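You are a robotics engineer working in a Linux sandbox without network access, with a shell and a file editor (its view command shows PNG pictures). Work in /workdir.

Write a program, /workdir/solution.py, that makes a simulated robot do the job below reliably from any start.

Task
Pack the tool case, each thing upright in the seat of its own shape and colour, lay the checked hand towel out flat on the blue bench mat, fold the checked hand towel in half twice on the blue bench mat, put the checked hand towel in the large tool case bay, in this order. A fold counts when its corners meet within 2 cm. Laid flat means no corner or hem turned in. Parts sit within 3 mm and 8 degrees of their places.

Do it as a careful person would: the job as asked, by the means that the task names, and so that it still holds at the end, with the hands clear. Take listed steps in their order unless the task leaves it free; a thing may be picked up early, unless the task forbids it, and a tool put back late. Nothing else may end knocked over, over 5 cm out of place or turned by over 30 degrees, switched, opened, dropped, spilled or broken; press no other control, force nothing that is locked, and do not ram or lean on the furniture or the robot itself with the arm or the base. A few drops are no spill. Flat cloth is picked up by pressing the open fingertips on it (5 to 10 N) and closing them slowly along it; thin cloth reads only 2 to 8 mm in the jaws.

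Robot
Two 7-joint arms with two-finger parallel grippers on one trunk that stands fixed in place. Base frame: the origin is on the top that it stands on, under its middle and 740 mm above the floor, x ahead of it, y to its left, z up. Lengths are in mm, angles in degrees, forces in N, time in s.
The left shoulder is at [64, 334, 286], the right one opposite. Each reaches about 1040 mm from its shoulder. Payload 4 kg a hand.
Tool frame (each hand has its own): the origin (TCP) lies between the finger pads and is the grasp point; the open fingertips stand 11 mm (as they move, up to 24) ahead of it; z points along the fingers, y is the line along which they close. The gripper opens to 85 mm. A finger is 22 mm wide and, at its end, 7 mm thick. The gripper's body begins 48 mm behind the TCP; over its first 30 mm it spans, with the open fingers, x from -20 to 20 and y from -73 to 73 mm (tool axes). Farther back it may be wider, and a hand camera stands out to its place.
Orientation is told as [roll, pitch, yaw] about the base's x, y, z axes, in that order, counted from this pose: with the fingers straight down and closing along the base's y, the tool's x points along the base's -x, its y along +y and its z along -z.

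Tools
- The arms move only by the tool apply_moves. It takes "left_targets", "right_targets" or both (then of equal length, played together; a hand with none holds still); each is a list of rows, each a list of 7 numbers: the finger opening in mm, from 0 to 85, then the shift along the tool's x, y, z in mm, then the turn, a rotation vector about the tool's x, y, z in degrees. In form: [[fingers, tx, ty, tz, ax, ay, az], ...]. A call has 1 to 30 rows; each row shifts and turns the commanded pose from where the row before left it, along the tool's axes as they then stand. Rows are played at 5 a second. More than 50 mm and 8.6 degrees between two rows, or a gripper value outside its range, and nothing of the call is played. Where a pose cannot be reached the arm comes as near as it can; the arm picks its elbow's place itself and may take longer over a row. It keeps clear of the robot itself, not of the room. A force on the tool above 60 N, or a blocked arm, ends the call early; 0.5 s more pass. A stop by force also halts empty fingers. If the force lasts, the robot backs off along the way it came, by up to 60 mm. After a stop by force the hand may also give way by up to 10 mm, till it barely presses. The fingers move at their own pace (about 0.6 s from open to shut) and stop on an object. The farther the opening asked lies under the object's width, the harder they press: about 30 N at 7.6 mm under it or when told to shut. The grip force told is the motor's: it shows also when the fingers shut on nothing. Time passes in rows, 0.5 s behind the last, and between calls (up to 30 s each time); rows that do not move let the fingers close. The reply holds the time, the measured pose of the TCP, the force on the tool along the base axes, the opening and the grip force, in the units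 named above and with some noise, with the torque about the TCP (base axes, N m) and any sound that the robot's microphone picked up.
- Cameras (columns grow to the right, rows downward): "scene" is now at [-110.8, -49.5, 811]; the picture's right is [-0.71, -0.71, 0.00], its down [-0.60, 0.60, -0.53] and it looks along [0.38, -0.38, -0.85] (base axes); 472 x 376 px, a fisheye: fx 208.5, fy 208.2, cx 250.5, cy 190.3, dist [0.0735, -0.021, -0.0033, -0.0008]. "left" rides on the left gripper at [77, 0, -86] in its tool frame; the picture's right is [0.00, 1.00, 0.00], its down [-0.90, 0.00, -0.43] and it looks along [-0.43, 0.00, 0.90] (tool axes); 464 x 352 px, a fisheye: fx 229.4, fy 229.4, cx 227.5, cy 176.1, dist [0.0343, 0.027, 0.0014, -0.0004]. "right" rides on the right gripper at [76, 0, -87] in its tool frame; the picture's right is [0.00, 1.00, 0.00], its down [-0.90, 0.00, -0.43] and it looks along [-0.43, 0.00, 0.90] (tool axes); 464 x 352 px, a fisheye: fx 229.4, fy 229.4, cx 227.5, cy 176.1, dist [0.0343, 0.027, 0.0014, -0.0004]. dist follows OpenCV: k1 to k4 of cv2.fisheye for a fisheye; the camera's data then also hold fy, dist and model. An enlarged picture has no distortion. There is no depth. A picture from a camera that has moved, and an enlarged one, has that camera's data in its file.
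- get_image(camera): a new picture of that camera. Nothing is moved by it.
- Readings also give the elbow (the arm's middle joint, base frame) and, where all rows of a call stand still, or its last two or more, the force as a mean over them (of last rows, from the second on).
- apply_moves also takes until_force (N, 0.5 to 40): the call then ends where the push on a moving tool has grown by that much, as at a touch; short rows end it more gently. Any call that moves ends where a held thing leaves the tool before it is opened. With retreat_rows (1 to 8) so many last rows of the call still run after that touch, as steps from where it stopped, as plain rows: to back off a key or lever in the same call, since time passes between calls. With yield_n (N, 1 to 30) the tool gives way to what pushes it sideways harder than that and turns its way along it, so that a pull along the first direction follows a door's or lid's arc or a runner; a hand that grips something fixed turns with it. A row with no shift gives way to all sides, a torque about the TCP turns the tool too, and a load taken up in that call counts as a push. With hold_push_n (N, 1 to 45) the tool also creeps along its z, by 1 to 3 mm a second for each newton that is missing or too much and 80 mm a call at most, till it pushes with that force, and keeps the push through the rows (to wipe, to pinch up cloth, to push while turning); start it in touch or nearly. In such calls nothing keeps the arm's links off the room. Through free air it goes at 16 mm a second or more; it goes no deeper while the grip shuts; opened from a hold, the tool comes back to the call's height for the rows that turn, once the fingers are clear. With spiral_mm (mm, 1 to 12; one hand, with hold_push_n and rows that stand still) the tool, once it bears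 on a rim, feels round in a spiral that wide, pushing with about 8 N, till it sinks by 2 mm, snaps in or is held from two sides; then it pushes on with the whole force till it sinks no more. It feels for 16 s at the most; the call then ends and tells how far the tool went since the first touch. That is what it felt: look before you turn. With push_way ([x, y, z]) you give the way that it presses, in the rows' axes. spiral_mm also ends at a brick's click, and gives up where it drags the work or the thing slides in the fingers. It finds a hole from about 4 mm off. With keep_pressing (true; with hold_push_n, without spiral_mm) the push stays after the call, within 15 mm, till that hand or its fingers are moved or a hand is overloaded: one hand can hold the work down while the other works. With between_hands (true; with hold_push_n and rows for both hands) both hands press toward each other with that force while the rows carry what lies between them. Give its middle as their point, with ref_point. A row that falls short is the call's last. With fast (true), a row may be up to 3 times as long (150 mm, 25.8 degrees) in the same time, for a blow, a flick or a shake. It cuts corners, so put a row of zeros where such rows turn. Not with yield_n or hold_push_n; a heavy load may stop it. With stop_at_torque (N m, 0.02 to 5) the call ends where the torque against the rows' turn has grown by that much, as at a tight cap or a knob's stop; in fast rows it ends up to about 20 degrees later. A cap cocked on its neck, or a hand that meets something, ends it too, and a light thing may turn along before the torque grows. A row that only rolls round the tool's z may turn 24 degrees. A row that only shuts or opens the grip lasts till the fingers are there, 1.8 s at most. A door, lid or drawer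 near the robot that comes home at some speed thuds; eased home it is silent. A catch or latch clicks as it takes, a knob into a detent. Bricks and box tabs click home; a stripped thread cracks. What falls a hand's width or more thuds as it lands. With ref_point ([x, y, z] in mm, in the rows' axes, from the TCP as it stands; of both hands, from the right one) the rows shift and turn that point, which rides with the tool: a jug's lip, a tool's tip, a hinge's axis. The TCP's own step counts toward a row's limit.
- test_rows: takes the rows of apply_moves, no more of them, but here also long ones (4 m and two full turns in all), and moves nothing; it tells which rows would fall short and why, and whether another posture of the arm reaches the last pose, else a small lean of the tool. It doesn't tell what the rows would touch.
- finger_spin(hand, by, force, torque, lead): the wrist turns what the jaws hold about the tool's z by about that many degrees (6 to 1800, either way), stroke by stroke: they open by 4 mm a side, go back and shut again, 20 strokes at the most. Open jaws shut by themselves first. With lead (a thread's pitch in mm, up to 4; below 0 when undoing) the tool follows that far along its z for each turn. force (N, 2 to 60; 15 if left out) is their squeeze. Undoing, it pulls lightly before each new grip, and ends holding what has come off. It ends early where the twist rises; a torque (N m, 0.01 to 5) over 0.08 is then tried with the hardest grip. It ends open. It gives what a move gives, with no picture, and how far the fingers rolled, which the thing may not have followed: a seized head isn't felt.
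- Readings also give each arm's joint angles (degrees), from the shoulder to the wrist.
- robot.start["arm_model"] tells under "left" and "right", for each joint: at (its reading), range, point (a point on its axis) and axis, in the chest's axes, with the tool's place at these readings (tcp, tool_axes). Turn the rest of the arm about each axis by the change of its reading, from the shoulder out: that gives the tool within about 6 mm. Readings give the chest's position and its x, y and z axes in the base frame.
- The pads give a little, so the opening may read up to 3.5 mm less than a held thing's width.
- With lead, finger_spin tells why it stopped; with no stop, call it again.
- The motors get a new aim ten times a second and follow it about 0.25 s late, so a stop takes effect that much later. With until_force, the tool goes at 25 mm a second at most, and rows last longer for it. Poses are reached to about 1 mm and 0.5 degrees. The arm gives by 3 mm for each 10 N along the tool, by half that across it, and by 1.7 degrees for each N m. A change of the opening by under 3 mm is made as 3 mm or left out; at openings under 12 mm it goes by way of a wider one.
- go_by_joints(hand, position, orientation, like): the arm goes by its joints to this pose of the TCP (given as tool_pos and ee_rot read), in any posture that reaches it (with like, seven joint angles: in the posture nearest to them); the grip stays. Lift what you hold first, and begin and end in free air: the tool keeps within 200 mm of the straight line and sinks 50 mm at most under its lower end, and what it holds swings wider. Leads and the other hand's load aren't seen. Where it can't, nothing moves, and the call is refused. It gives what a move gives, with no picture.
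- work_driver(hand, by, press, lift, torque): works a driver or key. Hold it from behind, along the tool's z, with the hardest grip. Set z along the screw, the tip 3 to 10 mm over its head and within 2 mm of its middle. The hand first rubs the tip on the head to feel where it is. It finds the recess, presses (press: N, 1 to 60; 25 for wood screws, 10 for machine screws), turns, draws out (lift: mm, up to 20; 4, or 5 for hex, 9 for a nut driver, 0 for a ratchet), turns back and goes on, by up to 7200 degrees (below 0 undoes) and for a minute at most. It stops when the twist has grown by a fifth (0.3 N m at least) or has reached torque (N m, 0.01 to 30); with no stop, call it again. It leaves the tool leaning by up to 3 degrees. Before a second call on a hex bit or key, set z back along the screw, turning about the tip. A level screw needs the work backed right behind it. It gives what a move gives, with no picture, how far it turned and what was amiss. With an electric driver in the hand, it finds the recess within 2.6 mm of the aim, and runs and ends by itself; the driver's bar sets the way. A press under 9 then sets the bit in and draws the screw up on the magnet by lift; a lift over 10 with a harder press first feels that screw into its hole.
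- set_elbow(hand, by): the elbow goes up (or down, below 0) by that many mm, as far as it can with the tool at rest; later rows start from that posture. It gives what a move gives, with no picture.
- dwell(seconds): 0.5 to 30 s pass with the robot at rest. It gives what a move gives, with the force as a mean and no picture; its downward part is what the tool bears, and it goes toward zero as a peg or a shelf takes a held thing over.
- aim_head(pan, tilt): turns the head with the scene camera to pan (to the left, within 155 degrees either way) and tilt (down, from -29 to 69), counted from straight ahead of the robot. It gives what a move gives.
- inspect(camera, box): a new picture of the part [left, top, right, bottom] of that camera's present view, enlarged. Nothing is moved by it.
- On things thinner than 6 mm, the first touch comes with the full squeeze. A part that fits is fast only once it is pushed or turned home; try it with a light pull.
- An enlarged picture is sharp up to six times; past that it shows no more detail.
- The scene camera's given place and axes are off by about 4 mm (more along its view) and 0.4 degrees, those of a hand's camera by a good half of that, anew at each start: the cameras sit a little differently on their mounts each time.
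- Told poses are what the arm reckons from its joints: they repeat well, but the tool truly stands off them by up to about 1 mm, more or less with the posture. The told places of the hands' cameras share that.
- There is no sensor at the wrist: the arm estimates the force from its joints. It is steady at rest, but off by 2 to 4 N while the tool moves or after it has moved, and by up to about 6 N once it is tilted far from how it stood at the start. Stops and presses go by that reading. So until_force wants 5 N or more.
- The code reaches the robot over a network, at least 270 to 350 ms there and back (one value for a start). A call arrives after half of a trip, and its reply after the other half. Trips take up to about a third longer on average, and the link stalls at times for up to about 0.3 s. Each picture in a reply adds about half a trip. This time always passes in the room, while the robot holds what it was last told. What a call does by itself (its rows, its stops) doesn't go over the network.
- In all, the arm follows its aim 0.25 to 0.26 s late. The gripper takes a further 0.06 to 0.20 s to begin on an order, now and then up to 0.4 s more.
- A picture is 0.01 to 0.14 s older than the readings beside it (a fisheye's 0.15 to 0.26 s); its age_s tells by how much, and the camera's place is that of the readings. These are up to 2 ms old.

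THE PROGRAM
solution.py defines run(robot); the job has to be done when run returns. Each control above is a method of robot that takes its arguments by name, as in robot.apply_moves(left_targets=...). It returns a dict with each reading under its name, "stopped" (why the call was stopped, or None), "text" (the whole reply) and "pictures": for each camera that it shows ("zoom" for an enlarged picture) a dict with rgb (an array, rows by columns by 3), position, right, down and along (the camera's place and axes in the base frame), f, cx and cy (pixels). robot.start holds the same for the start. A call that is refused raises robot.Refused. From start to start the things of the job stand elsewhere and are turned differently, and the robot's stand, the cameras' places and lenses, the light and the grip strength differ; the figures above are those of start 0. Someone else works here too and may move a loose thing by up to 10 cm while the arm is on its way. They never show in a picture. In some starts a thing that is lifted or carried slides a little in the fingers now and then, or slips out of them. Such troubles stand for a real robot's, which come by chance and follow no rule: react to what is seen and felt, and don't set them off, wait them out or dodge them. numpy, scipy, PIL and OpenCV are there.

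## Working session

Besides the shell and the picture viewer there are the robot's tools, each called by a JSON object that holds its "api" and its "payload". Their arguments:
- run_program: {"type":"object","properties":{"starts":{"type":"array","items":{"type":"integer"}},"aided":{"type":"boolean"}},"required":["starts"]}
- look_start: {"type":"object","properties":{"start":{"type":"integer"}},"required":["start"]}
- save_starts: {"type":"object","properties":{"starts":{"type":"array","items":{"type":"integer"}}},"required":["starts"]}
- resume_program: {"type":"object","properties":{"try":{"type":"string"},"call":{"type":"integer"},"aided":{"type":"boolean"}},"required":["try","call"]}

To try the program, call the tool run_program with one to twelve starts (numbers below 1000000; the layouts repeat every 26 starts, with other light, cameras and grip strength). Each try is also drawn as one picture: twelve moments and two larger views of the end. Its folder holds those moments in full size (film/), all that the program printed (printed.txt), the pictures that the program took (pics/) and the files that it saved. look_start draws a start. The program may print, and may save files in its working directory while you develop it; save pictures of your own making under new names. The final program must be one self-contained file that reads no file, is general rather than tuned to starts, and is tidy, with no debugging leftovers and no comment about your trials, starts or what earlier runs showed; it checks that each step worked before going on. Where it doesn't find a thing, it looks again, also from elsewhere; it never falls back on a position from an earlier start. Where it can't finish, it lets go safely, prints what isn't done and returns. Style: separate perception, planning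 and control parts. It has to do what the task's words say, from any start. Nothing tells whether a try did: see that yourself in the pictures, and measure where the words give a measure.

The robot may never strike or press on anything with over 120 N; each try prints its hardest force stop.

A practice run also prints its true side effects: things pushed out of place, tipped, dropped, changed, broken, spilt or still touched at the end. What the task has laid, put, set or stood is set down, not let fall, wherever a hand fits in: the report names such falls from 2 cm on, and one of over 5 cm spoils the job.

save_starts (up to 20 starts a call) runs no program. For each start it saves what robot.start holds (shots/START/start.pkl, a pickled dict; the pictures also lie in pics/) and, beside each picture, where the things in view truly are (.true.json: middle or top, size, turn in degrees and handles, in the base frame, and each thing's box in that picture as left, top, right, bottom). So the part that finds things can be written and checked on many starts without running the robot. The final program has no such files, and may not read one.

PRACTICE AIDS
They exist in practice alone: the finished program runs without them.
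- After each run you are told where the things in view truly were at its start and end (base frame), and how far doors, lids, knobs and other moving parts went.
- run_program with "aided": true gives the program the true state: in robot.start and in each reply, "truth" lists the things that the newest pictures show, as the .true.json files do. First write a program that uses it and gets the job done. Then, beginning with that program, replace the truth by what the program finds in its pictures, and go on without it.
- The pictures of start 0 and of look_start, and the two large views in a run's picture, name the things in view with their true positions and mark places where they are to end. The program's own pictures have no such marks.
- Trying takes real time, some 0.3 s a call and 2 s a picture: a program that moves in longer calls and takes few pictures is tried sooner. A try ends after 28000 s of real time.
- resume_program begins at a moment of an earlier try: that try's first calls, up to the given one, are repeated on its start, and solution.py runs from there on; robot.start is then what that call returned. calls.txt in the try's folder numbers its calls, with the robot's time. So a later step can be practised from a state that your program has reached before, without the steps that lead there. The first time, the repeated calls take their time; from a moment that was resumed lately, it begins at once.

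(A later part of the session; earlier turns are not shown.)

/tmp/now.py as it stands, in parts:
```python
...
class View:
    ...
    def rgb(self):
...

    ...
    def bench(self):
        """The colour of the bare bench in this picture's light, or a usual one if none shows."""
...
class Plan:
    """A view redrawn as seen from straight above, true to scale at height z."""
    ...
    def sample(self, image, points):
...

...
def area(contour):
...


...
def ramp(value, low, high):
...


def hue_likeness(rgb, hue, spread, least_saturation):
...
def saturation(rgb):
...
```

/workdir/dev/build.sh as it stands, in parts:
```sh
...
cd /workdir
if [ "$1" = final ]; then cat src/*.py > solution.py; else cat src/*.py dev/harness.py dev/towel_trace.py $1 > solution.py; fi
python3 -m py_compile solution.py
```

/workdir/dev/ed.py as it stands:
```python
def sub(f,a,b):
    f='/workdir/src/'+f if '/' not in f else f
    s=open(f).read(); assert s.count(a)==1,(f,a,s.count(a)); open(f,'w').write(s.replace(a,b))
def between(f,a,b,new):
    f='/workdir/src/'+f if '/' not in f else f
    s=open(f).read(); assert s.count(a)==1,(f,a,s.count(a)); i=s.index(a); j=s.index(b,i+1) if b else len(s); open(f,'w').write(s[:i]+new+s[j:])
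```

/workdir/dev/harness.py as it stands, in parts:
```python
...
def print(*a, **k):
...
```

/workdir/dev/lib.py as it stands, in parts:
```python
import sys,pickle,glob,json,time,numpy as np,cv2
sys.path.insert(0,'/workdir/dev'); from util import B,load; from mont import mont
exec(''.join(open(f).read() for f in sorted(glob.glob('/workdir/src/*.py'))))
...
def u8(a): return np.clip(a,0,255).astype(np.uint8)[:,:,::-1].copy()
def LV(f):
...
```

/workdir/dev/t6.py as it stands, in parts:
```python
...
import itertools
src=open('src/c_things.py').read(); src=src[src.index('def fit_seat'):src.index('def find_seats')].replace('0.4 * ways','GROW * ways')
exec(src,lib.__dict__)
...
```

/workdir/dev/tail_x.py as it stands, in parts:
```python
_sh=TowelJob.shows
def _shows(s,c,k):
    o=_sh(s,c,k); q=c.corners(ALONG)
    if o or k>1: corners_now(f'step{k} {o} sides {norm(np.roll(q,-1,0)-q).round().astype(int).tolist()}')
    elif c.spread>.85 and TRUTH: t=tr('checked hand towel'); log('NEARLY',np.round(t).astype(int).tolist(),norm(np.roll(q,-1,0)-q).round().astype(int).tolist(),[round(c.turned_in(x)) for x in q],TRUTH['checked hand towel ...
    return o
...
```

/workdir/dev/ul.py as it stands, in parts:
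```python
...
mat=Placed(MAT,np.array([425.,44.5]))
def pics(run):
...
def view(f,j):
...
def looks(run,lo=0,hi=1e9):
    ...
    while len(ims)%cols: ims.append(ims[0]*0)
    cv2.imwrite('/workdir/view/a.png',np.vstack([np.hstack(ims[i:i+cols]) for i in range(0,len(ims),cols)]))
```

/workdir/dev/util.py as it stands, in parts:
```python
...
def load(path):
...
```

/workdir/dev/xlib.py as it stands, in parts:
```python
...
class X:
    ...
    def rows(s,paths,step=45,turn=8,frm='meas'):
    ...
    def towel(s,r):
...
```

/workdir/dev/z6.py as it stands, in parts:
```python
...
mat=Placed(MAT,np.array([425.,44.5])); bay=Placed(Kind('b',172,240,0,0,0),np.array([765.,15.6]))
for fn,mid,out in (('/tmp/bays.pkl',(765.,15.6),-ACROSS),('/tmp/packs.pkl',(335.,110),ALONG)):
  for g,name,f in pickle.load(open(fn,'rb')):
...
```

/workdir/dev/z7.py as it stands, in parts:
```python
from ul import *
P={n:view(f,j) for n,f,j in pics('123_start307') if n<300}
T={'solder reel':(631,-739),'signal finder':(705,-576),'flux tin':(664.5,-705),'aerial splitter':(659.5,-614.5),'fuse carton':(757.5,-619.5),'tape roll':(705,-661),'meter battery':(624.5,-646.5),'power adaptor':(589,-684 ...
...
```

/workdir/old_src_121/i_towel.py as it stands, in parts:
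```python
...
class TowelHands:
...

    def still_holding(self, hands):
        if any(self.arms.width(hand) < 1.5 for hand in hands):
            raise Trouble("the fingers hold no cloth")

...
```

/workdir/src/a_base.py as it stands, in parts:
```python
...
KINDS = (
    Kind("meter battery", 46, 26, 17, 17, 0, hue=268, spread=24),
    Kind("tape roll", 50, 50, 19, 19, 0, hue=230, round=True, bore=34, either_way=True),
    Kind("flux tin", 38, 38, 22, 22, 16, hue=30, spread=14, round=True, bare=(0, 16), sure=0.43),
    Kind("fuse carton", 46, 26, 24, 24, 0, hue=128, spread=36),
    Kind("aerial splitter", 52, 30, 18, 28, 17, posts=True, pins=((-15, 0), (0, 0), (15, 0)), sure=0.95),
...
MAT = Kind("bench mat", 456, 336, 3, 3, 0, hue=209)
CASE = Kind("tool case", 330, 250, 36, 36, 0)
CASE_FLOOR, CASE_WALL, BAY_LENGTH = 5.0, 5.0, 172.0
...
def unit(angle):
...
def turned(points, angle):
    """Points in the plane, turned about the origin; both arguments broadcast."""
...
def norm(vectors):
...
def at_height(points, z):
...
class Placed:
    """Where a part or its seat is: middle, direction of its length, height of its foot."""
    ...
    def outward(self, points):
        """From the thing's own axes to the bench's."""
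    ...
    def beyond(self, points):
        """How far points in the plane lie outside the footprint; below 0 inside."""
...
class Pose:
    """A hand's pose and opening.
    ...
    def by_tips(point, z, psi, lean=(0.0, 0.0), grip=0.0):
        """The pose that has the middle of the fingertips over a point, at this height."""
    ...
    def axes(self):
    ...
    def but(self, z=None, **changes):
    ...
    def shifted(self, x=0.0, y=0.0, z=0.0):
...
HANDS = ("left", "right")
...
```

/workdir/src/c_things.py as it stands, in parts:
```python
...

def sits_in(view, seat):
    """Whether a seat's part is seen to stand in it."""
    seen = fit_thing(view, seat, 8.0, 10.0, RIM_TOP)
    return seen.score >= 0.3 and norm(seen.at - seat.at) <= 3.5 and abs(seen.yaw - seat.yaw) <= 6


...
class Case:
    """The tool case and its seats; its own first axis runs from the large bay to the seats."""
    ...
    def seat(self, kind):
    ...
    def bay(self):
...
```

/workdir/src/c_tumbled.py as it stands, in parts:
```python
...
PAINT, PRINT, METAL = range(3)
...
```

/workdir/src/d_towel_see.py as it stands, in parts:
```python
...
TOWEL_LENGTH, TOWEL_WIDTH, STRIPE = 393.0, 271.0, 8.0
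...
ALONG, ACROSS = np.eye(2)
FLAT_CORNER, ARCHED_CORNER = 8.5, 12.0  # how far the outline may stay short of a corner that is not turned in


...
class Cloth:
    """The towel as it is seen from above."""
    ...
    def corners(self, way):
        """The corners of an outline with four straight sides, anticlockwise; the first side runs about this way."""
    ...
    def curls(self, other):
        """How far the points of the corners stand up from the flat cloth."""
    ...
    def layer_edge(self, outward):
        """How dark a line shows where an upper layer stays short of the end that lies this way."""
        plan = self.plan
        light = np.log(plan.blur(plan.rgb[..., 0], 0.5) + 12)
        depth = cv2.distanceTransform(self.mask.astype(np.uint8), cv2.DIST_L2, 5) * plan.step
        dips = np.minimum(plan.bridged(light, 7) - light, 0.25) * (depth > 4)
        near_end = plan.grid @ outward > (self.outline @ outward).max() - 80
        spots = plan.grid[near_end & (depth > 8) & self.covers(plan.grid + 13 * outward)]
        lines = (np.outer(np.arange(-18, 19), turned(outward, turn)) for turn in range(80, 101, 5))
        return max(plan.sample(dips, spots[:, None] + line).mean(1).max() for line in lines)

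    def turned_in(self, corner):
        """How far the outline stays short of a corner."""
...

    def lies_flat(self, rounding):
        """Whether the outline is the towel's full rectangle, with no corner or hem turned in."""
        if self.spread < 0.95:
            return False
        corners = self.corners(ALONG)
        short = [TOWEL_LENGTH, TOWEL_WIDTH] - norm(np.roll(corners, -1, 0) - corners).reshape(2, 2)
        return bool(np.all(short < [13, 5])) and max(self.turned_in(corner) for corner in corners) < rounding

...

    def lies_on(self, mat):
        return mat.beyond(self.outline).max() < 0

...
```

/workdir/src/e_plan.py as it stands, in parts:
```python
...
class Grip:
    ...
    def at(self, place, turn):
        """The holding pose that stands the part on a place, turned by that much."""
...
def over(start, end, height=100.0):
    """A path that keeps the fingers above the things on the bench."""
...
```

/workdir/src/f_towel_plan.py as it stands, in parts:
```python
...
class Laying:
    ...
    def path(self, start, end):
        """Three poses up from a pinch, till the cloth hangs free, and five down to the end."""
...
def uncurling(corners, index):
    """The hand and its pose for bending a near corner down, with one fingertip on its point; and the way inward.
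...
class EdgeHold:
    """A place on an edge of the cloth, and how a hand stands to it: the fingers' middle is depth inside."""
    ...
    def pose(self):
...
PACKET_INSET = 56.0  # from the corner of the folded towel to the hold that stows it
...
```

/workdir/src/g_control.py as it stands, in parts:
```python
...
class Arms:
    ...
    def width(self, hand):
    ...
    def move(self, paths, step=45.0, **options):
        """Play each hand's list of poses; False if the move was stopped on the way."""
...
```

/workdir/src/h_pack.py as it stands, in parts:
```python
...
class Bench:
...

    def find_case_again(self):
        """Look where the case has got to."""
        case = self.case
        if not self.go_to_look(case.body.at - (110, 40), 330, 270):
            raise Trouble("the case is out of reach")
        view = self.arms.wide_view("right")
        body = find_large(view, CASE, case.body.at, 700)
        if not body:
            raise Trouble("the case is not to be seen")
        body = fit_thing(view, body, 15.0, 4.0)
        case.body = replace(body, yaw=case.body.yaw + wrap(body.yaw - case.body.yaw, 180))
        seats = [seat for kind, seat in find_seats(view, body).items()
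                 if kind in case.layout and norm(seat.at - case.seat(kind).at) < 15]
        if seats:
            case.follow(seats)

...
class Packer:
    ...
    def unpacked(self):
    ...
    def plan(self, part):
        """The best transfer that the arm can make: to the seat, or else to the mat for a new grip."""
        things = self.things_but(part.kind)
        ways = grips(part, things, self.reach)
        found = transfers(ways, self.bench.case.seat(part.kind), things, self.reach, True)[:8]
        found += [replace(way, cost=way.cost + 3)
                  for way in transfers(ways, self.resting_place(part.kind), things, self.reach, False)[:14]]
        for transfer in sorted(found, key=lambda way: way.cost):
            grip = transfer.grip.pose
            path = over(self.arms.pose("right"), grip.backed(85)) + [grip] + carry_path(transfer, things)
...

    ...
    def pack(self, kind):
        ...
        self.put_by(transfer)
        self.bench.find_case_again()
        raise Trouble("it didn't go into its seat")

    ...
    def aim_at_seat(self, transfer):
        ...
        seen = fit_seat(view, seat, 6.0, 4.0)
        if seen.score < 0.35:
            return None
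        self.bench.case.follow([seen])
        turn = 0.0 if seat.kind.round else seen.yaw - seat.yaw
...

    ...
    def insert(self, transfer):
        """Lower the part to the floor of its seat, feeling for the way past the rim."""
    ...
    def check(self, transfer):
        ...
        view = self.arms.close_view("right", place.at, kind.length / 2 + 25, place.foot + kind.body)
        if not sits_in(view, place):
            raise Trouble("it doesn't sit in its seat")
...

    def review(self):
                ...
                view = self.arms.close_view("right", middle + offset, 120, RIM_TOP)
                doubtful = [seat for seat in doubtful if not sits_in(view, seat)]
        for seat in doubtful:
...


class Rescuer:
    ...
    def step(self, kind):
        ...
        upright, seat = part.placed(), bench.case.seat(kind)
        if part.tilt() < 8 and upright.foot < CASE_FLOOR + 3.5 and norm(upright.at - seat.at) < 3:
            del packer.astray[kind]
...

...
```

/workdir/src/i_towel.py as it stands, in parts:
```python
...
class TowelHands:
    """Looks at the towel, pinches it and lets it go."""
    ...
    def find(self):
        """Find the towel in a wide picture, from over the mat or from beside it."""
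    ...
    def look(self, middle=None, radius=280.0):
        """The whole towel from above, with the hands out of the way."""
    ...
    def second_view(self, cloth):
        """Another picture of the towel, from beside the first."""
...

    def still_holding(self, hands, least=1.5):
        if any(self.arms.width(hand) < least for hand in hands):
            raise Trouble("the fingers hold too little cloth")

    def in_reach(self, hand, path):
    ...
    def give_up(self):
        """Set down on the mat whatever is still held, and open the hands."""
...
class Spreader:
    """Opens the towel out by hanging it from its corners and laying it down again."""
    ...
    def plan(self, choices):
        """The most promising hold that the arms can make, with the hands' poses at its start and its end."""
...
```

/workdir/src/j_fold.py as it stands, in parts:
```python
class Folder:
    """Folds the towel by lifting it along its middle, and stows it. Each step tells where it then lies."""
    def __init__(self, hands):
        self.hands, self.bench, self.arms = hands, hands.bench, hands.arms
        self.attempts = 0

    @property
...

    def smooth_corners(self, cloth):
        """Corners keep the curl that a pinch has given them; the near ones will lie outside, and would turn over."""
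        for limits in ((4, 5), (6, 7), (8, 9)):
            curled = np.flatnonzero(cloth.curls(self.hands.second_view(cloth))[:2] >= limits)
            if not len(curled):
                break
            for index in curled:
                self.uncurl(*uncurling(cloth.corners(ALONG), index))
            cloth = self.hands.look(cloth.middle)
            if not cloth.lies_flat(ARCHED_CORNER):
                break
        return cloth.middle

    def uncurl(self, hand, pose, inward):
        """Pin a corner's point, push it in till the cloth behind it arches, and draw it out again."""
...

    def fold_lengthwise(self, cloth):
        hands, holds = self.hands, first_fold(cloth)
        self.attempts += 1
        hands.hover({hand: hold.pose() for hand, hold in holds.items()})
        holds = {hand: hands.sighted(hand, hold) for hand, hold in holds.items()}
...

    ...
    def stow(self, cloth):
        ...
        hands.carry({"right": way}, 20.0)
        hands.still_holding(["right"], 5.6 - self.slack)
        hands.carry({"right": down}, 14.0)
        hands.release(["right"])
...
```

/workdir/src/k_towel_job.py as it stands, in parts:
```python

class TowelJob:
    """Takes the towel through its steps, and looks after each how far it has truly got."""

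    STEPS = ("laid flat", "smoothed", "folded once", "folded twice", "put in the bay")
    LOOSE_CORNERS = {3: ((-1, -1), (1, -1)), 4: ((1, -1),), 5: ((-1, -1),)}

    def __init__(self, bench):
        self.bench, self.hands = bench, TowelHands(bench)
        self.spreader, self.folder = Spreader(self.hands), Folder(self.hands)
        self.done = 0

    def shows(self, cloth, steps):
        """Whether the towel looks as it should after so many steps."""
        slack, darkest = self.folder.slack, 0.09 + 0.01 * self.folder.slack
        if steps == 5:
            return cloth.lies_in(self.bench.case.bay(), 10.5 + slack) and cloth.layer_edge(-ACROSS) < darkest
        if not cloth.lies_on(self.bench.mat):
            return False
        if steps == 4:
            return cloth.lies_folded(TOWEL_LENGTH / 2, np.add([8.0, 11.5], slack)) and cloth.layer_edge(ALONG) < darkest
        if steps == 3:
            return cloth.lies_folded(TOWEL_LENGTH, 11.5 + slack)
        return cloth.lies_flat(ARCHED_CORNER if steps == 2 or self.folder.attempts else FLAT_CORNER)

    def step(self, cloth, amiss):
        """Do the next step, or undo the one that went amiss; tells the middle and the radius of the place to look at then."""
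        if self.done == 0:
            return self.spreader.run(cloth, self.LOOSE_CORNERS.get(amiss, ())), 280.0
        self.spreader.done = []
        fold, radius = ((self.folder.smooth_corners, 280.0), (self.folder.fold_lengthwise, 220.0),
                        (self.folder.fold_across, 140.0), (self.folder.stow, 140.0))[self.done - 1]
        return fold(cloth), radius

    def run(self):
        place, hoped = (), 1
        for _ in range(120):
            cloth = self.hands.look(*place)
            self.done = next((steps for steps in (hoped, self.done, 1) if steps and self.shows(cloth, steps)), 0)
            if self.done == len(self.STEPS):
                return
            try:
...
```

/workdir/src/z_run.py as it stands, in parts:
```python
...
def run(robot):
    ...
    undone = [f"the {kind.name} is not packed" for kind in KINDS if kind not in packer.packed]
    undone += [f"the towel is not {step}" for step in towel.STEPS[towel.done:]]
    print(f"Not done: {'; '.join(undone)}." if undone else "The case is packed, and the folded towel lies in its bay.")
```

```bash
cd /workdir && cat > /tmp/e3.py <<'EOF'
import sys; sys.path.insert(0,'/workdir/dev')
from ed import *
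sub('h_pack.py','''    def find_case_again(self):
        """Look where the case has got to."""''','''    def find_case_again(self, empty):
        """Look where the case has got to, by its body and by the seats that are empty."""''')
sub('h_pack.py',"if kind in case.layout and norm(seat.at - case.seat(kind).at) < 15]","if kind in empty and seat.score > 0.45 and norm(seat.at - case.seat(kind).at) < 8]")
sub('h_pack.py','''        self.bench.find_case_again()
        raise''','''        self.bench.find_case_again(self.unpacked())
        raise''')
sub('h_pack.py',"        self.bench.find_case_again()\n","        self.bench.find_case_again(self.packer.unpacked())\n")
sub('h_pack.py','''        if seen.score < 0.35:
            return None
''','''        if seen.score < 0.45:
            return transfer if seen.score > 0.3 else None
''')
sub('h_pack.py',"replace(way, cost=way.cost + 3)","replace(way, cost=way.cost + 1 + 2 * self.tries[part.kind])")
sub('h_pack.py',"norm(upright.at - seat.at) < 3:","norm(upright.at - seat.at) < 7:")
sub('h_pack.py',"if not sits_in(view, seat)]","if not sits_in(view, seat, 6.0)]")
sub('h_pack.py',"if not sits_in(view, place):","if not sits_in(view, place, 3.5):")
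sub('c_things.py',"def sits_in(view, seat):","def sits_in(view, seat, within):")
sub('c_things.py',"norm(seen.at - seat.at) <= 3.5 and","norm(seen.at - seat.at) <= within and")
EOF
python3 /tmp/e3.py; cd dev; cat > z9.py <<'EOF'
from ul import *
ims=[]
for run,ns in (('302',(1378,1433,1453,1492,1507)),('308',(589,612,655)),('306',(852,867,882,1830,1846,1896)),('303',(514,535)),('307',(1328,1343)),('309',(368,382,392)),('305',(335,351)),('310',(597,))):
    P={n:(f,j) for n,f,j in pics('123_start'+run)}; K=sorted(P)
    for n in ns:
        v=view(*P[n]); c=Cloth.find(v,mat.at,680,mat); q=c.corners(ALONG); m=K[K.index(n)+1]; w=view(*P[m])
        cu=c.curls(w) if m-n<6 and norm(w.position-v.position)>100 else [99]*4
        col=[u8(Plan(x,q[i]+[14-28*i,14],70,4,70/75).rgb)[::-1] for x in (v,w) for i in (0,1)]
        im=cv2.resize(np.vstack([np.hstack(col[:2]),np.hstack(col[2:])]),None,fx=1.5,fy=1.5,interpolation=cv2.INTER_CUBIC)
        cv2.putText(im,f"{run}:{n} c{cu[0]:.0f},{cu[1]:.0f} t{c.turned_in(q[0]):.0f},{c.turned_in(q[1]):.0f}",(2,12),0,.45,(0,0,0),2); ims.append(cv2.copyMakeBorder(im,2,2,2,2,0))
cols=8
while len(ims)%cols: ims.append(ims[0]*0)
cv2.imwrite('/workdir/view/a.png',np.vstack([np.hstack(ims[i:i+cols]) for i in range(0,len(ims),cols)]))
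EOF
python3 z9.py; cd ..; python3 dev/cyc.py 116 117 118 119 120 121 122 | cut -c1-230
```

```text
116/2:131 z[4,4,4,9]>[4,4,4,6] |T 2,5 |T w7.2/4.8 G13
116/4:170 z[4,4,4,4]>[4,4,4,4] |T 2,4 |T w6.8/6.5 G9
116/5:171 z[6,4,9,4]>[5,4,5,4] |T 2,3 |T w6.5/4.0 G24 [-11,-8,7],[6,8,4],[4,3,7],[-4,-3,8] s[206,141,200,137]
116/10:117 z[4,4,4,22]>[4,4,4,9] |T 3,8 |T w6.1/5.8 G14 |T w9.6/8.3 G15 [-4,-1,6],[-2,1,8],[2,-2,9],[4,1,18] s[137,190,134,166]
116/15:223 z[4,20,11,13]>[4,17,10,12] |T 3,11 |T w6.0/5.2 G24 [-9,-8,4],[-4,-2,7],[4,2,8],[5,4,19] s[203,146,200,137]
116/21:88 z[7,4,4,4]>[7,4,4,4] |T 5,2 |T w4.5/4.5 G8
116/22:144 z[6,16,5,4]>[4,14,4,4] |T 5,3 |T w3.9/3.9 G14
116/23:154 z[25,16,19,16]>[15,13,13,9] |T 13,5 |F w3.6/3.6 G16 [-10,-2,4],[-2,-8,6],[4,4,6],[2,2,15] s[205,151,199,135]
116/24:133 z[4,4,4,4]>[4,4,4,4] |T 3,3 |T w6.4/5.2 G8
118/200:405 z[8,4,25,4]>[9,4,21,4] |T 3,2 |T w5.1/5.1 G17 [-6,-2,4],[2,0,4],[9,6,4],[-2,0,10] s[205,139,201,136] |T w15.0/8.8 G18 [2,-2,6],[-3,0,6],[2,0,8],[-2,14,13] s[136,196,136,193]
118/202:611 z[8,4,4,7]>[7,4,4,7] |T 2,5 |F w5.5/5.1 G19 [-10,0,4],[6,12,4],[4,-2,7],[-4,0,14] s[206,140,200,137]
118/203:493 z[4,4,4,4]>[5,4,4,4] |T 3,3 |T w4.1/4.4 G14 |T w8.0/6.8 G9
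118/204:620 z[5,11,14,22]>[4,10,12,20] |T 8,26 |T w5.0/4.3 G30 [-14,10,11],[4,-6,15],[2,-8,18],[-2,6,38] s[198,140,202,139] |T w13.9/5.9 G63 [2,1,11],[-3,-1,14],[-2,-1,15],[3,62,16] s[135,192,139,164]
118/205:462 z[4,7,4,4]>[4,4,4,4] |T 2,2 |T w6.2/4.3 G9 |T w10.1/6.6 G8
118/206:475 z[4,4,4,4]>[6,6,4,4] |T 4,5 |F w3.1/3.5 G12
118/206:633 z[4,4,4,4]>[4,4,4,4] |T 6,6 |F w3.1/3.5 G11
118/206:791 z[10,4,16,8]>[11,4,13,8] |T 5,9 |F w4.5/4.5 G45 [-38,6,4],[-4,-17,4],[4,3,4],[5,-3,14] s[200,147,201,134]
118/207:477 z[4,9,8,4]>[4,11,7,4] |T 5,2 |T w8.3/6.5 G23 [-10,-11,6],[6,5,4],[4,2,5],[-4,-2,12] s[205,140,201,139] |T w13.3/11.5 G20 [-2,-3,8],[0,0,10],[0,0,13],[6,12,17] s[134,196,131,193]
118/208:428 z[7,6,9,5]>[7,4,8,5] |T 5,9 |T w3.9/3.9 G16 [-10,0,4],[-2,0,4],[6,0,9],[2,2,16] s[202,140,201,139] |T w8.1/4.7 G42 [30,-21,6],[-6,2,8],[0,-2,9],[0,3,18] s[150,188,136,203]
118/209:470 z[15,4,12,14]>[14,5,9,13] |T 11,10 |T w6.9/5.1 G18 [-8,-2,4],[-2,0,6],[3,2,7],[2,0,19] s[202,140,200,137] |T w7.2/6.3 G19 [-2,-4,6],[-7,0,9],[2,0,12],[4,0,24] s[144,191,130,191]
118/210:418 z[11,4,4,4]>[9,4,4,4] |T 6,3 |T w6.4/5.2 G12 |T w11.6/6.7 G8
118/211:541 z[16,4,24,15]>[10,4,19,15] |T 6,15 |T w3.5/3.1 G62 [-50,25,4],[-1,-4,4],[2,1,7],[1,-1,29] s[202,140,199,135] |T w12.9/7.4 G21 [0,10,6],[0,-3,6],[0,1,7],[0,-1,24] s[135,193,136,178]
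122/3:131 z[8,4,4,4]>[4,4,4,4] |T 4,2 |T w3.5/4.0 G21 [-14,-2,4],[4,6,4],[0,-2,9],[0,2,9] s[203,139,200,139] |F w14.1/8.3 G35 [7,-32,17],[-3,0,6],[-5,2,12],[3,0,13] s[135,191,136,209]
122/5:131 z[4,5,17,4]>[4,5,17,4] |T 3,6 |F w5.2/3.6 G49 [-4,-2,9],[7,8,6],[4,2,8],[-30,-24,5] s[207,160,205,129]
122/5:285 z[15,7,4,4]>[15,7,4,4] |T 10,2 |F 13,2
122/8:221 z[8,4,19,8]>[8,4,19,8] |T 4,7 |T w3.7/3.7 G17 [-10,-4,4],[-2,1,4],[2,2,5],[2,-1,16] s[203,140,199,136] |T w14.8/7.8 G20 [2,-5,6],[-2,1,7],[2,-1,8],[-10,7,17] s[148,185,129,192]
122/15:131 z[4,10,5,5]>[4,10,5,5] |T 1,4 |T w6.0/4.8 G17 [-11,-9,4],[0,4,7],[0,-2,9],[0,2,11] s[199,138,202,138] |T w8.4/7.6 G11
122/17:132 z[7,4,4,4]>[7,4,4,4] |F 18,3
122/23:132 z[4,4,4,4]>[4,4,4,4] |F 2,3
122/23:237 z[23,14,19,21]>[5,14,7,7] |T 5,10 |T w6.0/5.2 G17 [-8,-6,4],[0,0,8],[0,0,10],[0,2,17] s[202,142,202,140] |F w12.7/5.6 G52 [26,-38,21],[0,-2,7],[0,2,8],[-4,4,17] s[151,199,137,205]
122/204:173 z[12,18,23,23]>[4,7,11,10] |T 2,8 |T w4.3/4.3 G15 [-8,-2,5],[1,4,6],[-1,-2,7],[1,2,17] s[197,138,202,140] |T w12.9/7.3 G15 [-4,1,6],[-4,2,8],[4,-1,9],[4,-4,18] s[136,192,138,173]
122/204:340 z[17,11,4,6]>[17,10,4,8] |T 15,3
122/206:132 z[5,4,4,4]>[5,4,4,5] |T 3,3 |F w3.8/2.8 G27 [0,2,4],[12,20,4],[0,-2,5],[-2,-2,8] s[210,146,195,141]
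122/207:188 z[12,4,4,4]>[12,4,4,4] |T 5,1 |T w7.6/6.5 G12 |T w7.9/7.2 G15
122/208:275 z[4,4,4,4]>[4,4,4,4] |T 5,3 |T w3.9/3.9 G17 [-10,0,4],[4,9,4],[0,-6,6],[0,0,8] s[201,144,201,137] |T w7.5/6.8 G63 [0,1,6],[0,-1,7],[-6,-3,9],[2,54,34] s[144,196,136,170]
122/209:150 z[4,4,4,4]>[4,4,4,4] |T 3,3 |F w8.4/3.9 G30 [-6,1,4],[6,10,5],[6,-1,8],[-18,-8,7] s[206,146,202,135]
```

View /workdir/view/a.png

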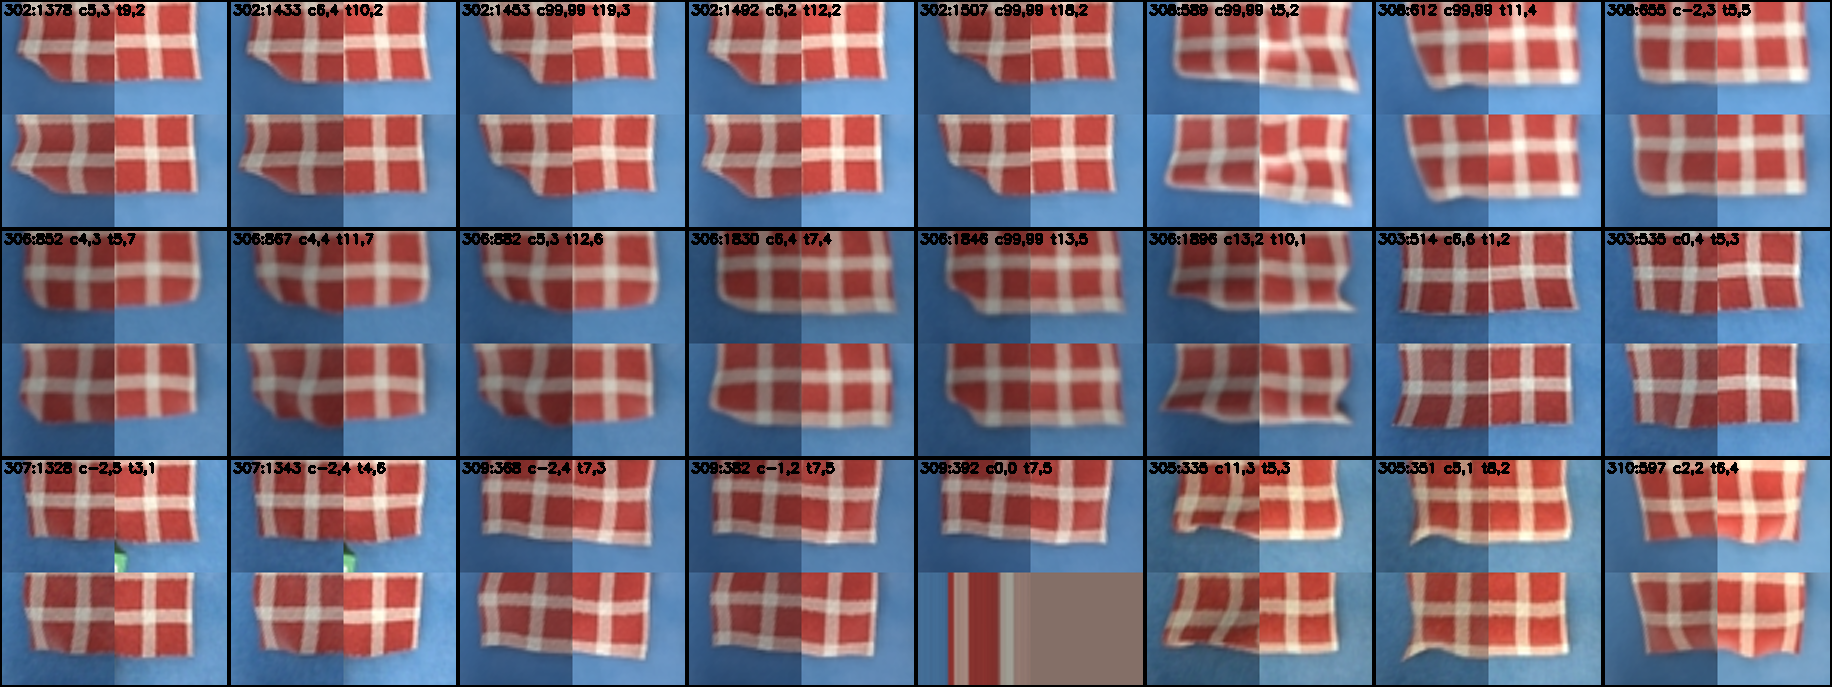

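```bash
cd /workdir/dev && cat > z10.py <<'EOF'
from ul import *
def show(g,v):
    c=Cloth.find(v,(765.,15.6),400,mat)
    if c is None or not c.whole: return
    q=c.corners(ALONG); sd=norm(np.roll(q,-1,0)-q)
    print(f"{g:.0f}: e{100*c.layer_edge(-ACROSS):.1f} w{sd[0]:.0f} l{max(sd[1],sd[3]):.0f} t{c.turned_in(q[0]):.0f}",end=' | ')
for g,name,f in pickle.load(open('/tmp/bays.pkl','rb')):
    if int(name[:3])>=112 and g<45: show(g,LV(f)['view'])
print()
for s,g in ((304,10),(312,11),(301,12),(305,12),(311,15),(309,17),(303,23),(310,24),(307,25),(308,26),(306,26)):
    n,f,j=pics(f'123_start{s}')[-1]; show(g,view(f,j))
print()
for n,v in looks('123_start302',550,556):
    c=Cloth.find(v,(335,110),400,mat); q=c.corners(ALONG); print(norm(np.roll(q,-1,0)-q),c.layer_edge(ALONG))
EOF
python3 z10.py
```

```text
8: e5.8 w145 l200 t2 | 8: e4.6 w147 l195 t1 | 9: e4.7 w145 l191 t4 | 10: e5.1 w133 l195 t2 | 11: e8.0 w133 l193 t4 | 12: e3.9 w134 l191 t7 | 15: e5.1 w152 l194 t3 | 15: e4.3 w136 l187 t2 | 15: e7.5 w139 l184 t2 | 15: e6.0 w136 l193 t6 | 15: e6.5 w137 l191 t1 | 16: e6.2 w133 l193 t2 | 17: e5.9 w152 l189 t2 | 18: e9.9 w135 l195 t1 | 19: e6.3 w144 l191 t5 | 20: e12.3 w132 l196 t2 | 20: e6.1 w147 l190 t8 | 21: e6.8 w135 l193 t0 | 36: e9.0 w135 l207 t22 | 42: e18.4 w150 l203 t24 | 
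10: e4.8 w145 l186 t1 | 11: e6.9 w138 l193 t3 | 12: e5.0 w133 l188 t1 | 12: e6.6 w138 l177 t4 | 15: e6.0 w147 l194 t6 | 17: e6.0 w137 l194 t6 | 23: e7.2 w150 l185 t2 | 24: e8.2 w141 l196 t7 | 25: e7.4 w148 l188 t6 | 26: e8.4 w135 l188 t4 | 26: e6.5 w135 l189 t1 | 
[205.48 140.95 199.57 138.32] 0.05812083
```

```bash
cd /workdir && cat > /tmp/e4.py <<'EOF'
import sys; sys.path.insert(0,'/workdir/dev')
from ed import *
between('j_fold.py',"        self.attempts = 0\n","    def uncurl(",'''
    def smooth_corners(self, cloth):
        """Corners keep the curl that a pinch has given them; the near ones will lie outside, and would turn over.

        One that is rounded off by more than its height is arched down, and is left alone.
        """
        corners, curls = cloth.corners(ALONG), cloth.curls(self.hands.second_view(cloth))
        for index in (0, 1):
            if curls[index] >= max(5.0, cloth.turned_in(corners[index])):
                self.uncurl(*uncurling(corners, index))
        return cloth.middle

''')
sub('j_fold.py',"        self.attempts += 1\n","")
sub('j_fold.py','''        hands.still_holding(["right"], 5.6 - self.slack)
''',"")
sub('i_towel.py',"def still_holding(self, hands, least=1.5):","def still_holding(self, hands):")
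sub('i_towel.py',"self.arms.width(hand) < least for","self.arms.width(hand) < 1.5 for")
sub('i_towel.py',"the fingers hold too little cloth","the fingers hold no cloth")
sub('d_towel_see.py','''FLAT_CORNER, ARCHED_CORNER = 8.5, 12.0  # how far the outline may stay short of a corner that is not turned in
''','')
between('d_towel_see.py',"    def lies_flat(self, rounding):","    def lies_on(",'''    def side_lengths(self):
        """The near, right, far and left sides of an outline with four of them."""
        corners = self.corners(ALONG)
        return norm(np.roll(corners, -1, 0) - corners)

    def lies_flat(self, rounding):
        """Whether the outline is the towel's full rectangle; arched corners stay a little short, turned-in ones more."""
        if self.spread < 0.95:
            return False
        short = [TOWEL_LENGTH, TOWEL_WIDTH] - self.side_lengths().reshape(2, 2)
        return bool(np.all(short < [13, 6])) and max(map(self.turned_in, self.corners(ALONG))) < rounding

    def lies_folded(self, length, over):
        """Whether the outline is a filled rectangle, half the towel wide; layers that are askew make it larger."""
        excess = self.side_lengths().reshape(2, 2) - [length, TOWEL_WIDTH / 2]
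        return bool(np.all((excess > -12) & (excess < over))) and area(self.outline) > 0.93 * area(self.corners(ALONG))

    def lies_stowed(self, bay, slack):
        """Whether it lies within the bay's walls, folded in four, with no layer astray at its open end."""
        if bay.beyond(self.outline).max() > CASE_WALL + 1 or not 0.19 < self.spread < 0.30:
            return False
        open_end, right, _, left = self.side_lengths()
        astray = self.layer_edge(-ACROSS) + 0.1 * max(0.0, open_end - TOWEL_WIDTH / 2)
        return max(right, left) < TOWEL_LENGTH / 2 + 10 + slack and astray < 8.3 + slack

''')
sub('d_towel_see.py','''"""How dark a line shows where an upper layer stays short of the end that lies this way."""''','''"""How dark a line shows, in per cent, where an upper layer stays short of the end that lies this way."""''')
sub('d_towel_see.py',"        return max(plan.sample(dips, spots","        return 100 * max(plan.sample(dips, spots")
open('/workdir/src/k_towel_job.py','w').write('''

class TowelJob:
    """Takes the towel through its steps, and looks after each how far it has truly got.

    A step that goes amiss is undone, and the towel is laid flat anew. Each pinch leaves a crease, so the
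    checks grow milder as the work goes on; rough holds the steps that have passed only for that.
    """

    STEPS = ("laid flat", "smoothed", "folded once", "folded twice", "put in the bay")
    LOOSE_CORNERS = {3: ((-1, -1), (1, -1)), 4: ((1, -1),), 5: ((-1, -1),)}
    MOST_MOVES = 90

    def __init__(self, bench):
        self.bench, self.hands = bench, TowelHands(bench)
        self.spreader, self.folder = Spreader(self.hands), Folder(self.hands)
        self.done, self.moves, self.rough = 0, 0, set()

    def shows(self, cloth, steps, slack):
        """Whether the towel looks as it should after so many steps."""
        if steps == 5:
            return cloth.lies_stowed(self.bench.case.bay(), slack)
        if not cloth.lies_on(self.bench.mat):
            return False
        if steps == 4:
            return cloth.lies_folded(TOWEL_LENGTH / 2, np.add([8.0, 11.5], slack)) and cloth.layer_edge(ALONG) < 9 + slack
        if steps == 3:
            return cloth.lies_folded(TOWEL_LENGTH, 11.5 + slack)
        return cloth.lies_flat(slack + (10.5 if steps == 1 and self.moves < 12 else 13.0))

    def judge(self, cloth, hoped):
        slack = (max(0, self.moves - 22) / 12) ** 2
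        self.done = next((steps for steps in (hoped, self.done, 1) if steps and self.shows(cloth, steps, slack)), 0)
        self.rough = {steps for steps in self.rough if steps < self.done}
        if self.done and not self.shows(cloth, self.done, 0.0):
            self.rough.add(self.done)

    def step(self, cloth, amiss):
        """Do the next step, or undo the one that went amiss; tells the middle and radius of the place to look at."""
        if self.done == 0:
            return self.spreader.run(cloth, self.LOOSE_CORNERS.get(amiss, ())), 280.0
        self.spreader.done = []
        fold, radius = ((self.folder.smooth_corners, 280.0), (self.folder.fold_lengthwise, 220.0),
                        (self.folder.fold_across, 140.0), (self.folder.stow, 140.0))[self.done - 1]
        return fold(cloth), radius

    def run(self):
        place, hoped = (), 1
        while True:
            cloth = self.hands.look(*place)
            self.judge(cloth, hoped)
            if self.done == len(self.STEPS) or self.moves == self.MOST_MOVES:
                return
            self.moves += 1
            try:
                place, hoped = self.step(cloth, hoped), self.done + 1
            except Trouble as trouble:
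                print(f"towel, to be {self.STEPS[self.done]}: {trouble}")
                self.hands.give_up()
                place, hoped = (cloth.middle, 240.0), 1
''')
sub('z_run.py','''    undone += [f"the towel is not {step}"''','''    undone += [f"the towel may be only roughly {towel.STEPS[steps - 1]}" for steps in sorted(towel.rough)]
    undone += [f"the towel is not {step}"''')
sub('dev/towel_trace.py',"def _shows(s,c,k):\n    o=_sh(s,c,k)","def _shows(s,c,k,sl):\n    o=_sh(s,c,k,sl)")
EOF
python3 /tmp/e4.py && dev/build.sh final && cat > dev/z11.py <<'EOF'
from ul import *
class Bn: mat=mat; case=Case(Placed(CASE,np.array([840.,15.6])),{KINDS[0]:Placed(KINDS[0],np.array([950.,0]))}); arms=None
J=TowelJob(Bn)
for s in (301,303,305,307,308,310,311):
    o=[]
    for n,v in looks(f'123_start{s}',330):
        c=Cloth.find(v,(470,110),760,mat)
        if c is None or c.spread<.1: c=Cloth.find(v,(765,15),400,mat)
        if c is None: continue
        if c.spread<.33: c=Cloth.find(v,c.middle,400,mat)
        r=[k for k in (1,2,3,4,5) if J.shows(c,k,0.)]
        o.append(''.join(map(str,r)) or '.')
    print(s,' '.join(o))
EOF
cd dev; python3 z11.py; awk 'length>120{print FILENAME": "FNR": "length}' ../src/*.py
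```

```text
../src/a_base.py: 112: 121
../src/c_things.py: 22: 125
../src/c_tumbled.py: 50: 125
../src/c_tumbled.py: 56: 123
../src/c_tumbled.py: 69: 127
../src/c_tumbled.py: 72: 124
../src/c_tumbled.py: 142: 130
../src/c_tumbled.py: 161: 121
../src/c_tumbled.py: 187: 123
../src/c_tumbled.py: 198: 124
../src/d_towel_see.py: 156: 121
../src/e_righting.py: 103: 127
../src/f_towel_plan.py: 179: 123
../src/f_towel_plan.py: 194: 122
../src/f_towel_plan.py: 209: 121
../src/f_towel_plan.py: 242: 122
../src/f_towel_plan.py: 246: 127
../src/h_pack.py: 398: 127
../src/h_pack.py: 450: 132
../src/i_towel.py: 164: 121
../src/i_towel.py: 223: 129
../src/k_towel_job.py: 26: 122
Traceback (most recent call last):
  File "/tmp/e4.py", line 115, in <module>
    sub('dev/towel_trace.py',"def _shows(s,c,k):\n    o=_sh(s,c,k)","def _shows(s,c,k,sl):\n    o=_sh(s,c,k,sl)")
    ~~~^^^^^^^^^^^^^^^^^^^^^^^^^^^^^^^^^^^^^^^^^^^^^^^^^^^^^^^^^^^^^^^^^^^^^^^^^^^^^^^^^^^^^^^^^^^^^^^^^^^^^^^^^^
  File "/workdir/dev/ed.py", line 3, in sub
    s=open(f).read(); assert s.count(a)==1,(f,a,s.count(a)); open(f,'w').write(s.replace(a,b))
                             ^^^^^^^^^^^^^
AssertionError: ('dev/towel_trace.py', 'def _shows(s,c,k):\n    o=_sh(s,c,k)', 0)
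python3.13: can't open file '/workdir/dev/z11.py': [Errno 2] No such file or directory
```

```bash
cd /workdir && awk 'length>120{print FILENAME":"FNR":"$0}' src/*.py; grep -n -i "trial\|start [0-9]\|debug\|TODO\|earlier\|run [0-9]" src/*.py
```

```text
src/a_base.py:112:        return self.outward(np.array([(1, 1), (-1, 1), (-1, -1), (1, -1)]) * [self.kind.length / 2, self.kind.width / 2])
src/c_things.py:22:        like = hue_likeness(rgb, kind.hue, kind.spread, saturation(bench).item() + 0.24 - 0.11 * ramp(rgb.max(-1), 225, 250))
src/c_tumbled.py:50:    xs, ys = ((np.arange(n) + 0.5) / n * size - size / 2 for size in (kind.length, kind.width) for n in [round(size / cell)])
src/c_tumbled.py:56:    patches.append((at_height(face, -half), -up, np.full(len(face), METAL if kind.bare[0] == 0 < kind.bare[1] else PAINT)))
src/c_tumbled.py:69:    lines = [(at_height(ring, side * half), at_height(turned(ways, 90), 0), at_height(ways, 0), side * up) for side in (-1, 1)]
src/c_tumbled.py:72:        lines.append((corners * [kind.length / 2, kind.width / 2, half], up[:12], corners * [1, 0, 0], corners * [0, 1, 0]))
src/c_tumbled.py:142:        looks = np.where((doubtful & (marks * kind.posts < 0.3))[..., None], np.minimum(looks, 0.1), looks) * plan.seen[..., None]
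src/c_tumbled.py:161:        region = np.sum(weights * values[:, np.arange(len(looks)), looks], 1) / (norm(normals)[looks != METAL].sum() / 4)
src/c_tumbled.py:187:        taken = [(thing.beyond(middles[:, :2]) < 2) & (middles[:, 2] < thing.foot + thing.kind.body + 6) for thing in near]
src/c_tumbled.py:198:    for kept, shift, fine in ((120, 6, False), (80, 4, False), (60, 3, False), (40, 3, False), (30, 2, True), (20, 2, True),
src/d_towel_see.py:156:        """Whether the outline is the towel's full rectangle; arched corners stay a little short, turned-in ones more."""
src/e_righting.py:103:            cost = way.cost + arm_cost(reach, put) + abs(put.psi - way.pick.psi) / 200 + 3 * max(0, after.axes[:2, 2] @ inward)
src/f_towel_plan.py:179:    return hand, Pose.by_tips(corners[index] + 26 * inward, MAT.height + 2 + lean / 6, psi, lean * unit(psi), 44.0), inward
src/f_towel_plan.py:194:        return Pose.by_tips(self.edge + self.depth * self.inward, MAT.height + 2 + dip, self.psi, self.lean, self.opening)
src/f_towel_plan.py:209:    ends = {hand: Pose.by_tips(mat.outward([side * half, 118]), MAT.height, 180.0) for hand, side in zip(HANDS, (-1, 1))}
src/f_towel_plan.py:242:    return EdgeHold(corners[0] + PACKET_INSET * turned(inward, 90), inward, 31.0, heading(inward) + 270, 72.0, 4 * inward)
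src/f_towel_plan.py:246:    """The way up and round, and the way in: the packet is trailed over the bench and the wall, which keeps its corners out."""
src/h_pack.py:398:        seats = [replace(case.seat(other), kind=replace(other, body=0)) for other in case.layout if other not in packer.packed]
src/h_pack.py:450:        arms.move({"right": [arms.pose("right").shifted(*shift)]}, 5.0, **(dict(hold_push_n=8) if touched else dict(until_force=9)))
src/i_towel.py:164:            arms.move({hand: self.in_reach(hand, [pose.shifted(*shift).but(z=50)]) for hand, pose in shut.items()}, 25.0)
src/i_towel.py:223:            rows[hand] = [pose] * 3 + self.hands.in_reach(hand, [pose.shifted(*step) for step in np.linspace(0, end - start, 7)])
src/k_towel_job.py:26:            return cloth.lies_folded(TOWEL_LENGTH / 2, np.add([8.0, 11.5], slack)) and cloth.layer_edge(ALONG) < 9 + slack
```

```bash
cd /workdir && cat > /tmp/e5.py <<'EOF'
import sys; sys.path.insert(0,'/workdir/dev')
from ed import *
sub('a_base.py',"        return self.outward(np.array([(1, 1), (-1, 1), (-1, -1), (1, -1)]) * [self.kind.length / 2, self.kind.width / 2])","        half = np.array([self.kind.length, self.kind.width]) / 2\n        return self.outward(half * [(1, 1), (-1, 1), (-1, -1), (1, -1)])")
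sub('c_things.py',"        like = hue_likeness(rgb, kind.hue, kind.spread, saturation(bench).item() + 0.24 - 0.11 * ramp(rgb.max(-1), 225, 250))","        least_saturation = saturation(bench).item() + 0.24 - 0.11 * ramp(rgb.max(-1), 225, 250)\n        like = hue_likeness(rgb, kind.hue, kind.spread, least_saturation)")
sub('c_tumbled.py',"* size - size / 2 for size in","* size - size / 2\n              for size in")
sub('c_tumbled.py',"    patches.append((at_height(face, -half), -up, np.full(len(face), METAL if kind.bare[0] == 0 < kind.bare[1] else PAINT)))","    underside = METAL if kind.bare[0] == 0 < kind.bare[1] else PAINT\n    patches.append((at_height(face, -half), -up, np.full(len(face), underside)))")
sub('c_tumbled.py',"side * up) for side in (-1, 1)]","side * up)\n             for side in (-1, 1)]")
sub('c_tumbled.py',"half], up[:12], corners * [1, 0, 0]","half], up[:12],\n                      corners * [1, 0, 0]")
sub('c_tumbled.py',"np.minimum(looks, 0.1), looks) * plan.seen[..., None]","np.minimum(looks, 0.1), looks)\n        looks = looks * plan.seen[..., None]")
sub('c_tumbled.py',"        region = np.sum(weights * values[:, np.arange(len(looks)), looks], 1) / (norm(normals)[looks != METAL].sum() / 4)","        painted = norm(normals)[looks != METAL].sum() / 4\n        region = np.sum(weights * values[:, np.arange(len(looks)), looks], 1) / painted")
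sub('c_tumbled.py',"thing.kind.body + 6) for thing in near]","thing.kind.body + 6)\n                 for thing in near]")
sub('c_tumbled.py',"(30, 2, True), (20, 2, True),\n                              ","(30, 2, True),\n                              (20, 2, True), ")
sub('d_towel_see.py',"; arched corners stay a little short, turned-in ones more.",". Arched corners stay short by less than rounding.")
sub('e_righting.py',"/ 200 + 3 * max(0, after.axes[:2, 2] @ inward)","/ 200\n            cost += 3 * max(0, after.axes[:2, 2] @ inward)")
sub('f_towel_plan.py',"    return hand, Pose.by_tips(corners[index] + 26 * inward, MAT.height + 2 + lean / 6, psi, lean * unit(psi), 44.0), inward","    pose = Pose.by_tips(corners[index] + 26 * inward, MAT.height + 2 + lean / 6, psi, lean * unit(psi), 44.0)\n    return hand, pose, inward")
sub('f_towel_plan.py',"        return Pose.by_tips(self.edge + self.depth * self.inward, MAT.height","        middle = self.edge + self.depth * self.inward\n        return Pose.by_tips(middle, MAT.height")
sub('f_towel_plan.py',"MAT.height, 180.0) for hand, side in zip(HANDS, (-1, 1))}","MAT.height, 180.0)\n            for hand, side in zip(HANDS, (-1, 1))}")
sub('f_towel_plan.py',"    return EdgeHold(corners[0] + PACKET_INSET * turned(inward, 90), inward,","    edge = corners[0] + PACKET_INSET * turned(inward, 90)\n    return EdgeHold(edge, inward,")
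sub('f_towel_plan.py',"The way up and round, and the way in: the packet is trailed over the bench and the wall, which keeps its corners out.","The way up and round, and the way in: trailing over the bench and the wall keeps the packet's corners out.")
sub('h_pack.py',"body=0)) for other in case.layout if","body=0))\n                 for other in case.layout if")
sub('h_pack.py',"""        arms.move({"right": [arms.pose("right").shifted(*shift)]}, 5.0, **(dict(hold_push_n=8) if touched else dict(until_force=9)))""","""        pushing = dict(hold_push_n=8) if touched else dict(until_force=9)
        arms.move({"right": [arms.pose("right").shifted(*shift)]}, 5.0, **pushing)""")
sub('i_towel.py',"""            arms.move({hand: self.in_reach(hand, [pose.shifted(*shift).but(z=50)]) for hand, pose in shut.items()}, 25.0)""","""            low = {hand: self.in_reach(hand, [pose.shifted(*shift).but(z=50)]) for hand, pose in shut.items()}
            arms.move(low, 25.0)""")
sub('i_towel.py',"""            rows[hand] = [pose] * 3 + self.hands.in_reach(hand, [pose.shifted(*step) for step in np.linspace(0, end - start, 7)])""","""            path = [pose.shifted(*step) for step in np.linspace(0, end - start, 7)]
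            rows[hand] = [pose] * 3 + self.hands.in_reach(hand, path)""")
sub('k_towel_job.py',"            return cloth.lies_folded(TOWEL_LENGTH / 2, np.add([8.0, 11.5], slack)) and cloth.layer_edge(ALONG) < 9 + slack","            return (cloth.lies_folded(TOWEL_LENGTH / 2, np.add([8.0, 11.5], slack))\n                    and cloth.layer_edge(ALONG) < 9 + slack)")
EOF
python3 /tmp/e5.py && dev/build.sh final && cat > dev/z11.py <<'EOF'
from ul import *
class Bn: mat=mat; case=Case(Placed(CASE,np.array([840.,15.6])),{KINDS[0]:Placed(KINDS[0],np.array([950.,0]))}); arms=None
J=TowelJob(Bn)
for s in (301,303,305,308,310,311):
    o=[]
    for n,v in looks(f'123_start{s}',330):
        c=Cloth.find(v,(470,110),760,mat)
        if c is None or c.spread<.1: c=Cloth.find(v,(765,15),400,mat)
        if c is None: continue
        if c.spread<.33: c=Cloth.find(v,c.middle,400,mat)
        r=[k for k in (1,2,3,4,5) if J.shows(c,k,0.)]
        o.append(''.join(map(str,r)) or '.')
    print(s,' '.join(o))
EOF
cd dev; python3 z11.py; awk 'length>120{print FILENAME": "FNR": "length}' ../src/*.py; sed -n 190,204p ../src/c_tumbled.py
```

```text
301 . 12 . 12 12 12 3 4 5
303 . . . 2 . . . . 12 12 12 12 12 3 4 .
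305 12 12 12 12 12 3 . . . 12 12 2 2 2 . 12 12 12 3 4 . . . . . . . 12 12 12 3 4 5
308 . . . . . . . . . . 12 . . . 2 . 12 12 12 3 . . . . . . . . . 12 12 12 3 4 .
310 . . . . 12 . 12 12 12 3 4 . . 12 12 12 12 12 3 4 .
311 . . . . . . . 12 12 12 3 4 5
../src/c_tumbled.py: 206: 122
    def rate(middles, axes, fine):
        under = lowest(axes)
        middles[:, 2] = np.clip(middles[:, 2] + under, *ground) - under
        taken = [(thing.beyond(middles[:, :2]) < 2) & (middles[:, 2] < thing.foot + thing.kind.body + 6)
                 for thing in near]
        return np.mean([view.score(middles, axes, fine) for view in evidence], 0) - np.any(taken, 0)

    def turns(count, spread):
        return Rotation.from_rotvec(chance.normal(0, 1, (count, 3)) * spread, degrees=True).as_matrix()

    count = 2400
    axes = turns(count, np.outer(chance.random(count) < 0.5, [25, 25, 0])) @ turns(count, [0, 0, 90]) \
        @ quarter_turns[np.arange(count) % 24]
    middles = at_height(spot + chance.normal(0, 9, (count, 2)), ground[0] - lowest(axes) + chance.exponential(9, count))
    scores = rate(middles, axes, False)
```

```bash
cd /workdir && python3 - <<'EOF'
import sys; sys.path.insert(0,'/workdir/dev')
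from ed import *
L=open('/workdir/src/c_tumbled.py').read().split('\n'); print('\n'.join(L[204:209]))
EOF
```

```text
    for kept, shift, fine in ((120, 6, False), (80, 4, False), (60, 3, False), (40, 3, False), (30, 2, True),
                              (20, 2, True), (12, 1.5, True), (8, 1, True), (6, 1, True), (4, 0.6, True), (4, 0.4, True)):
        best = np.argsort(-scores)[:kept]
        brood = max(16, 600 // kept)
        spread = np.tile(np.r_[0, chance.uniform(0.3, 1.3, brood - 1)], kept)[:, None] * shift
```

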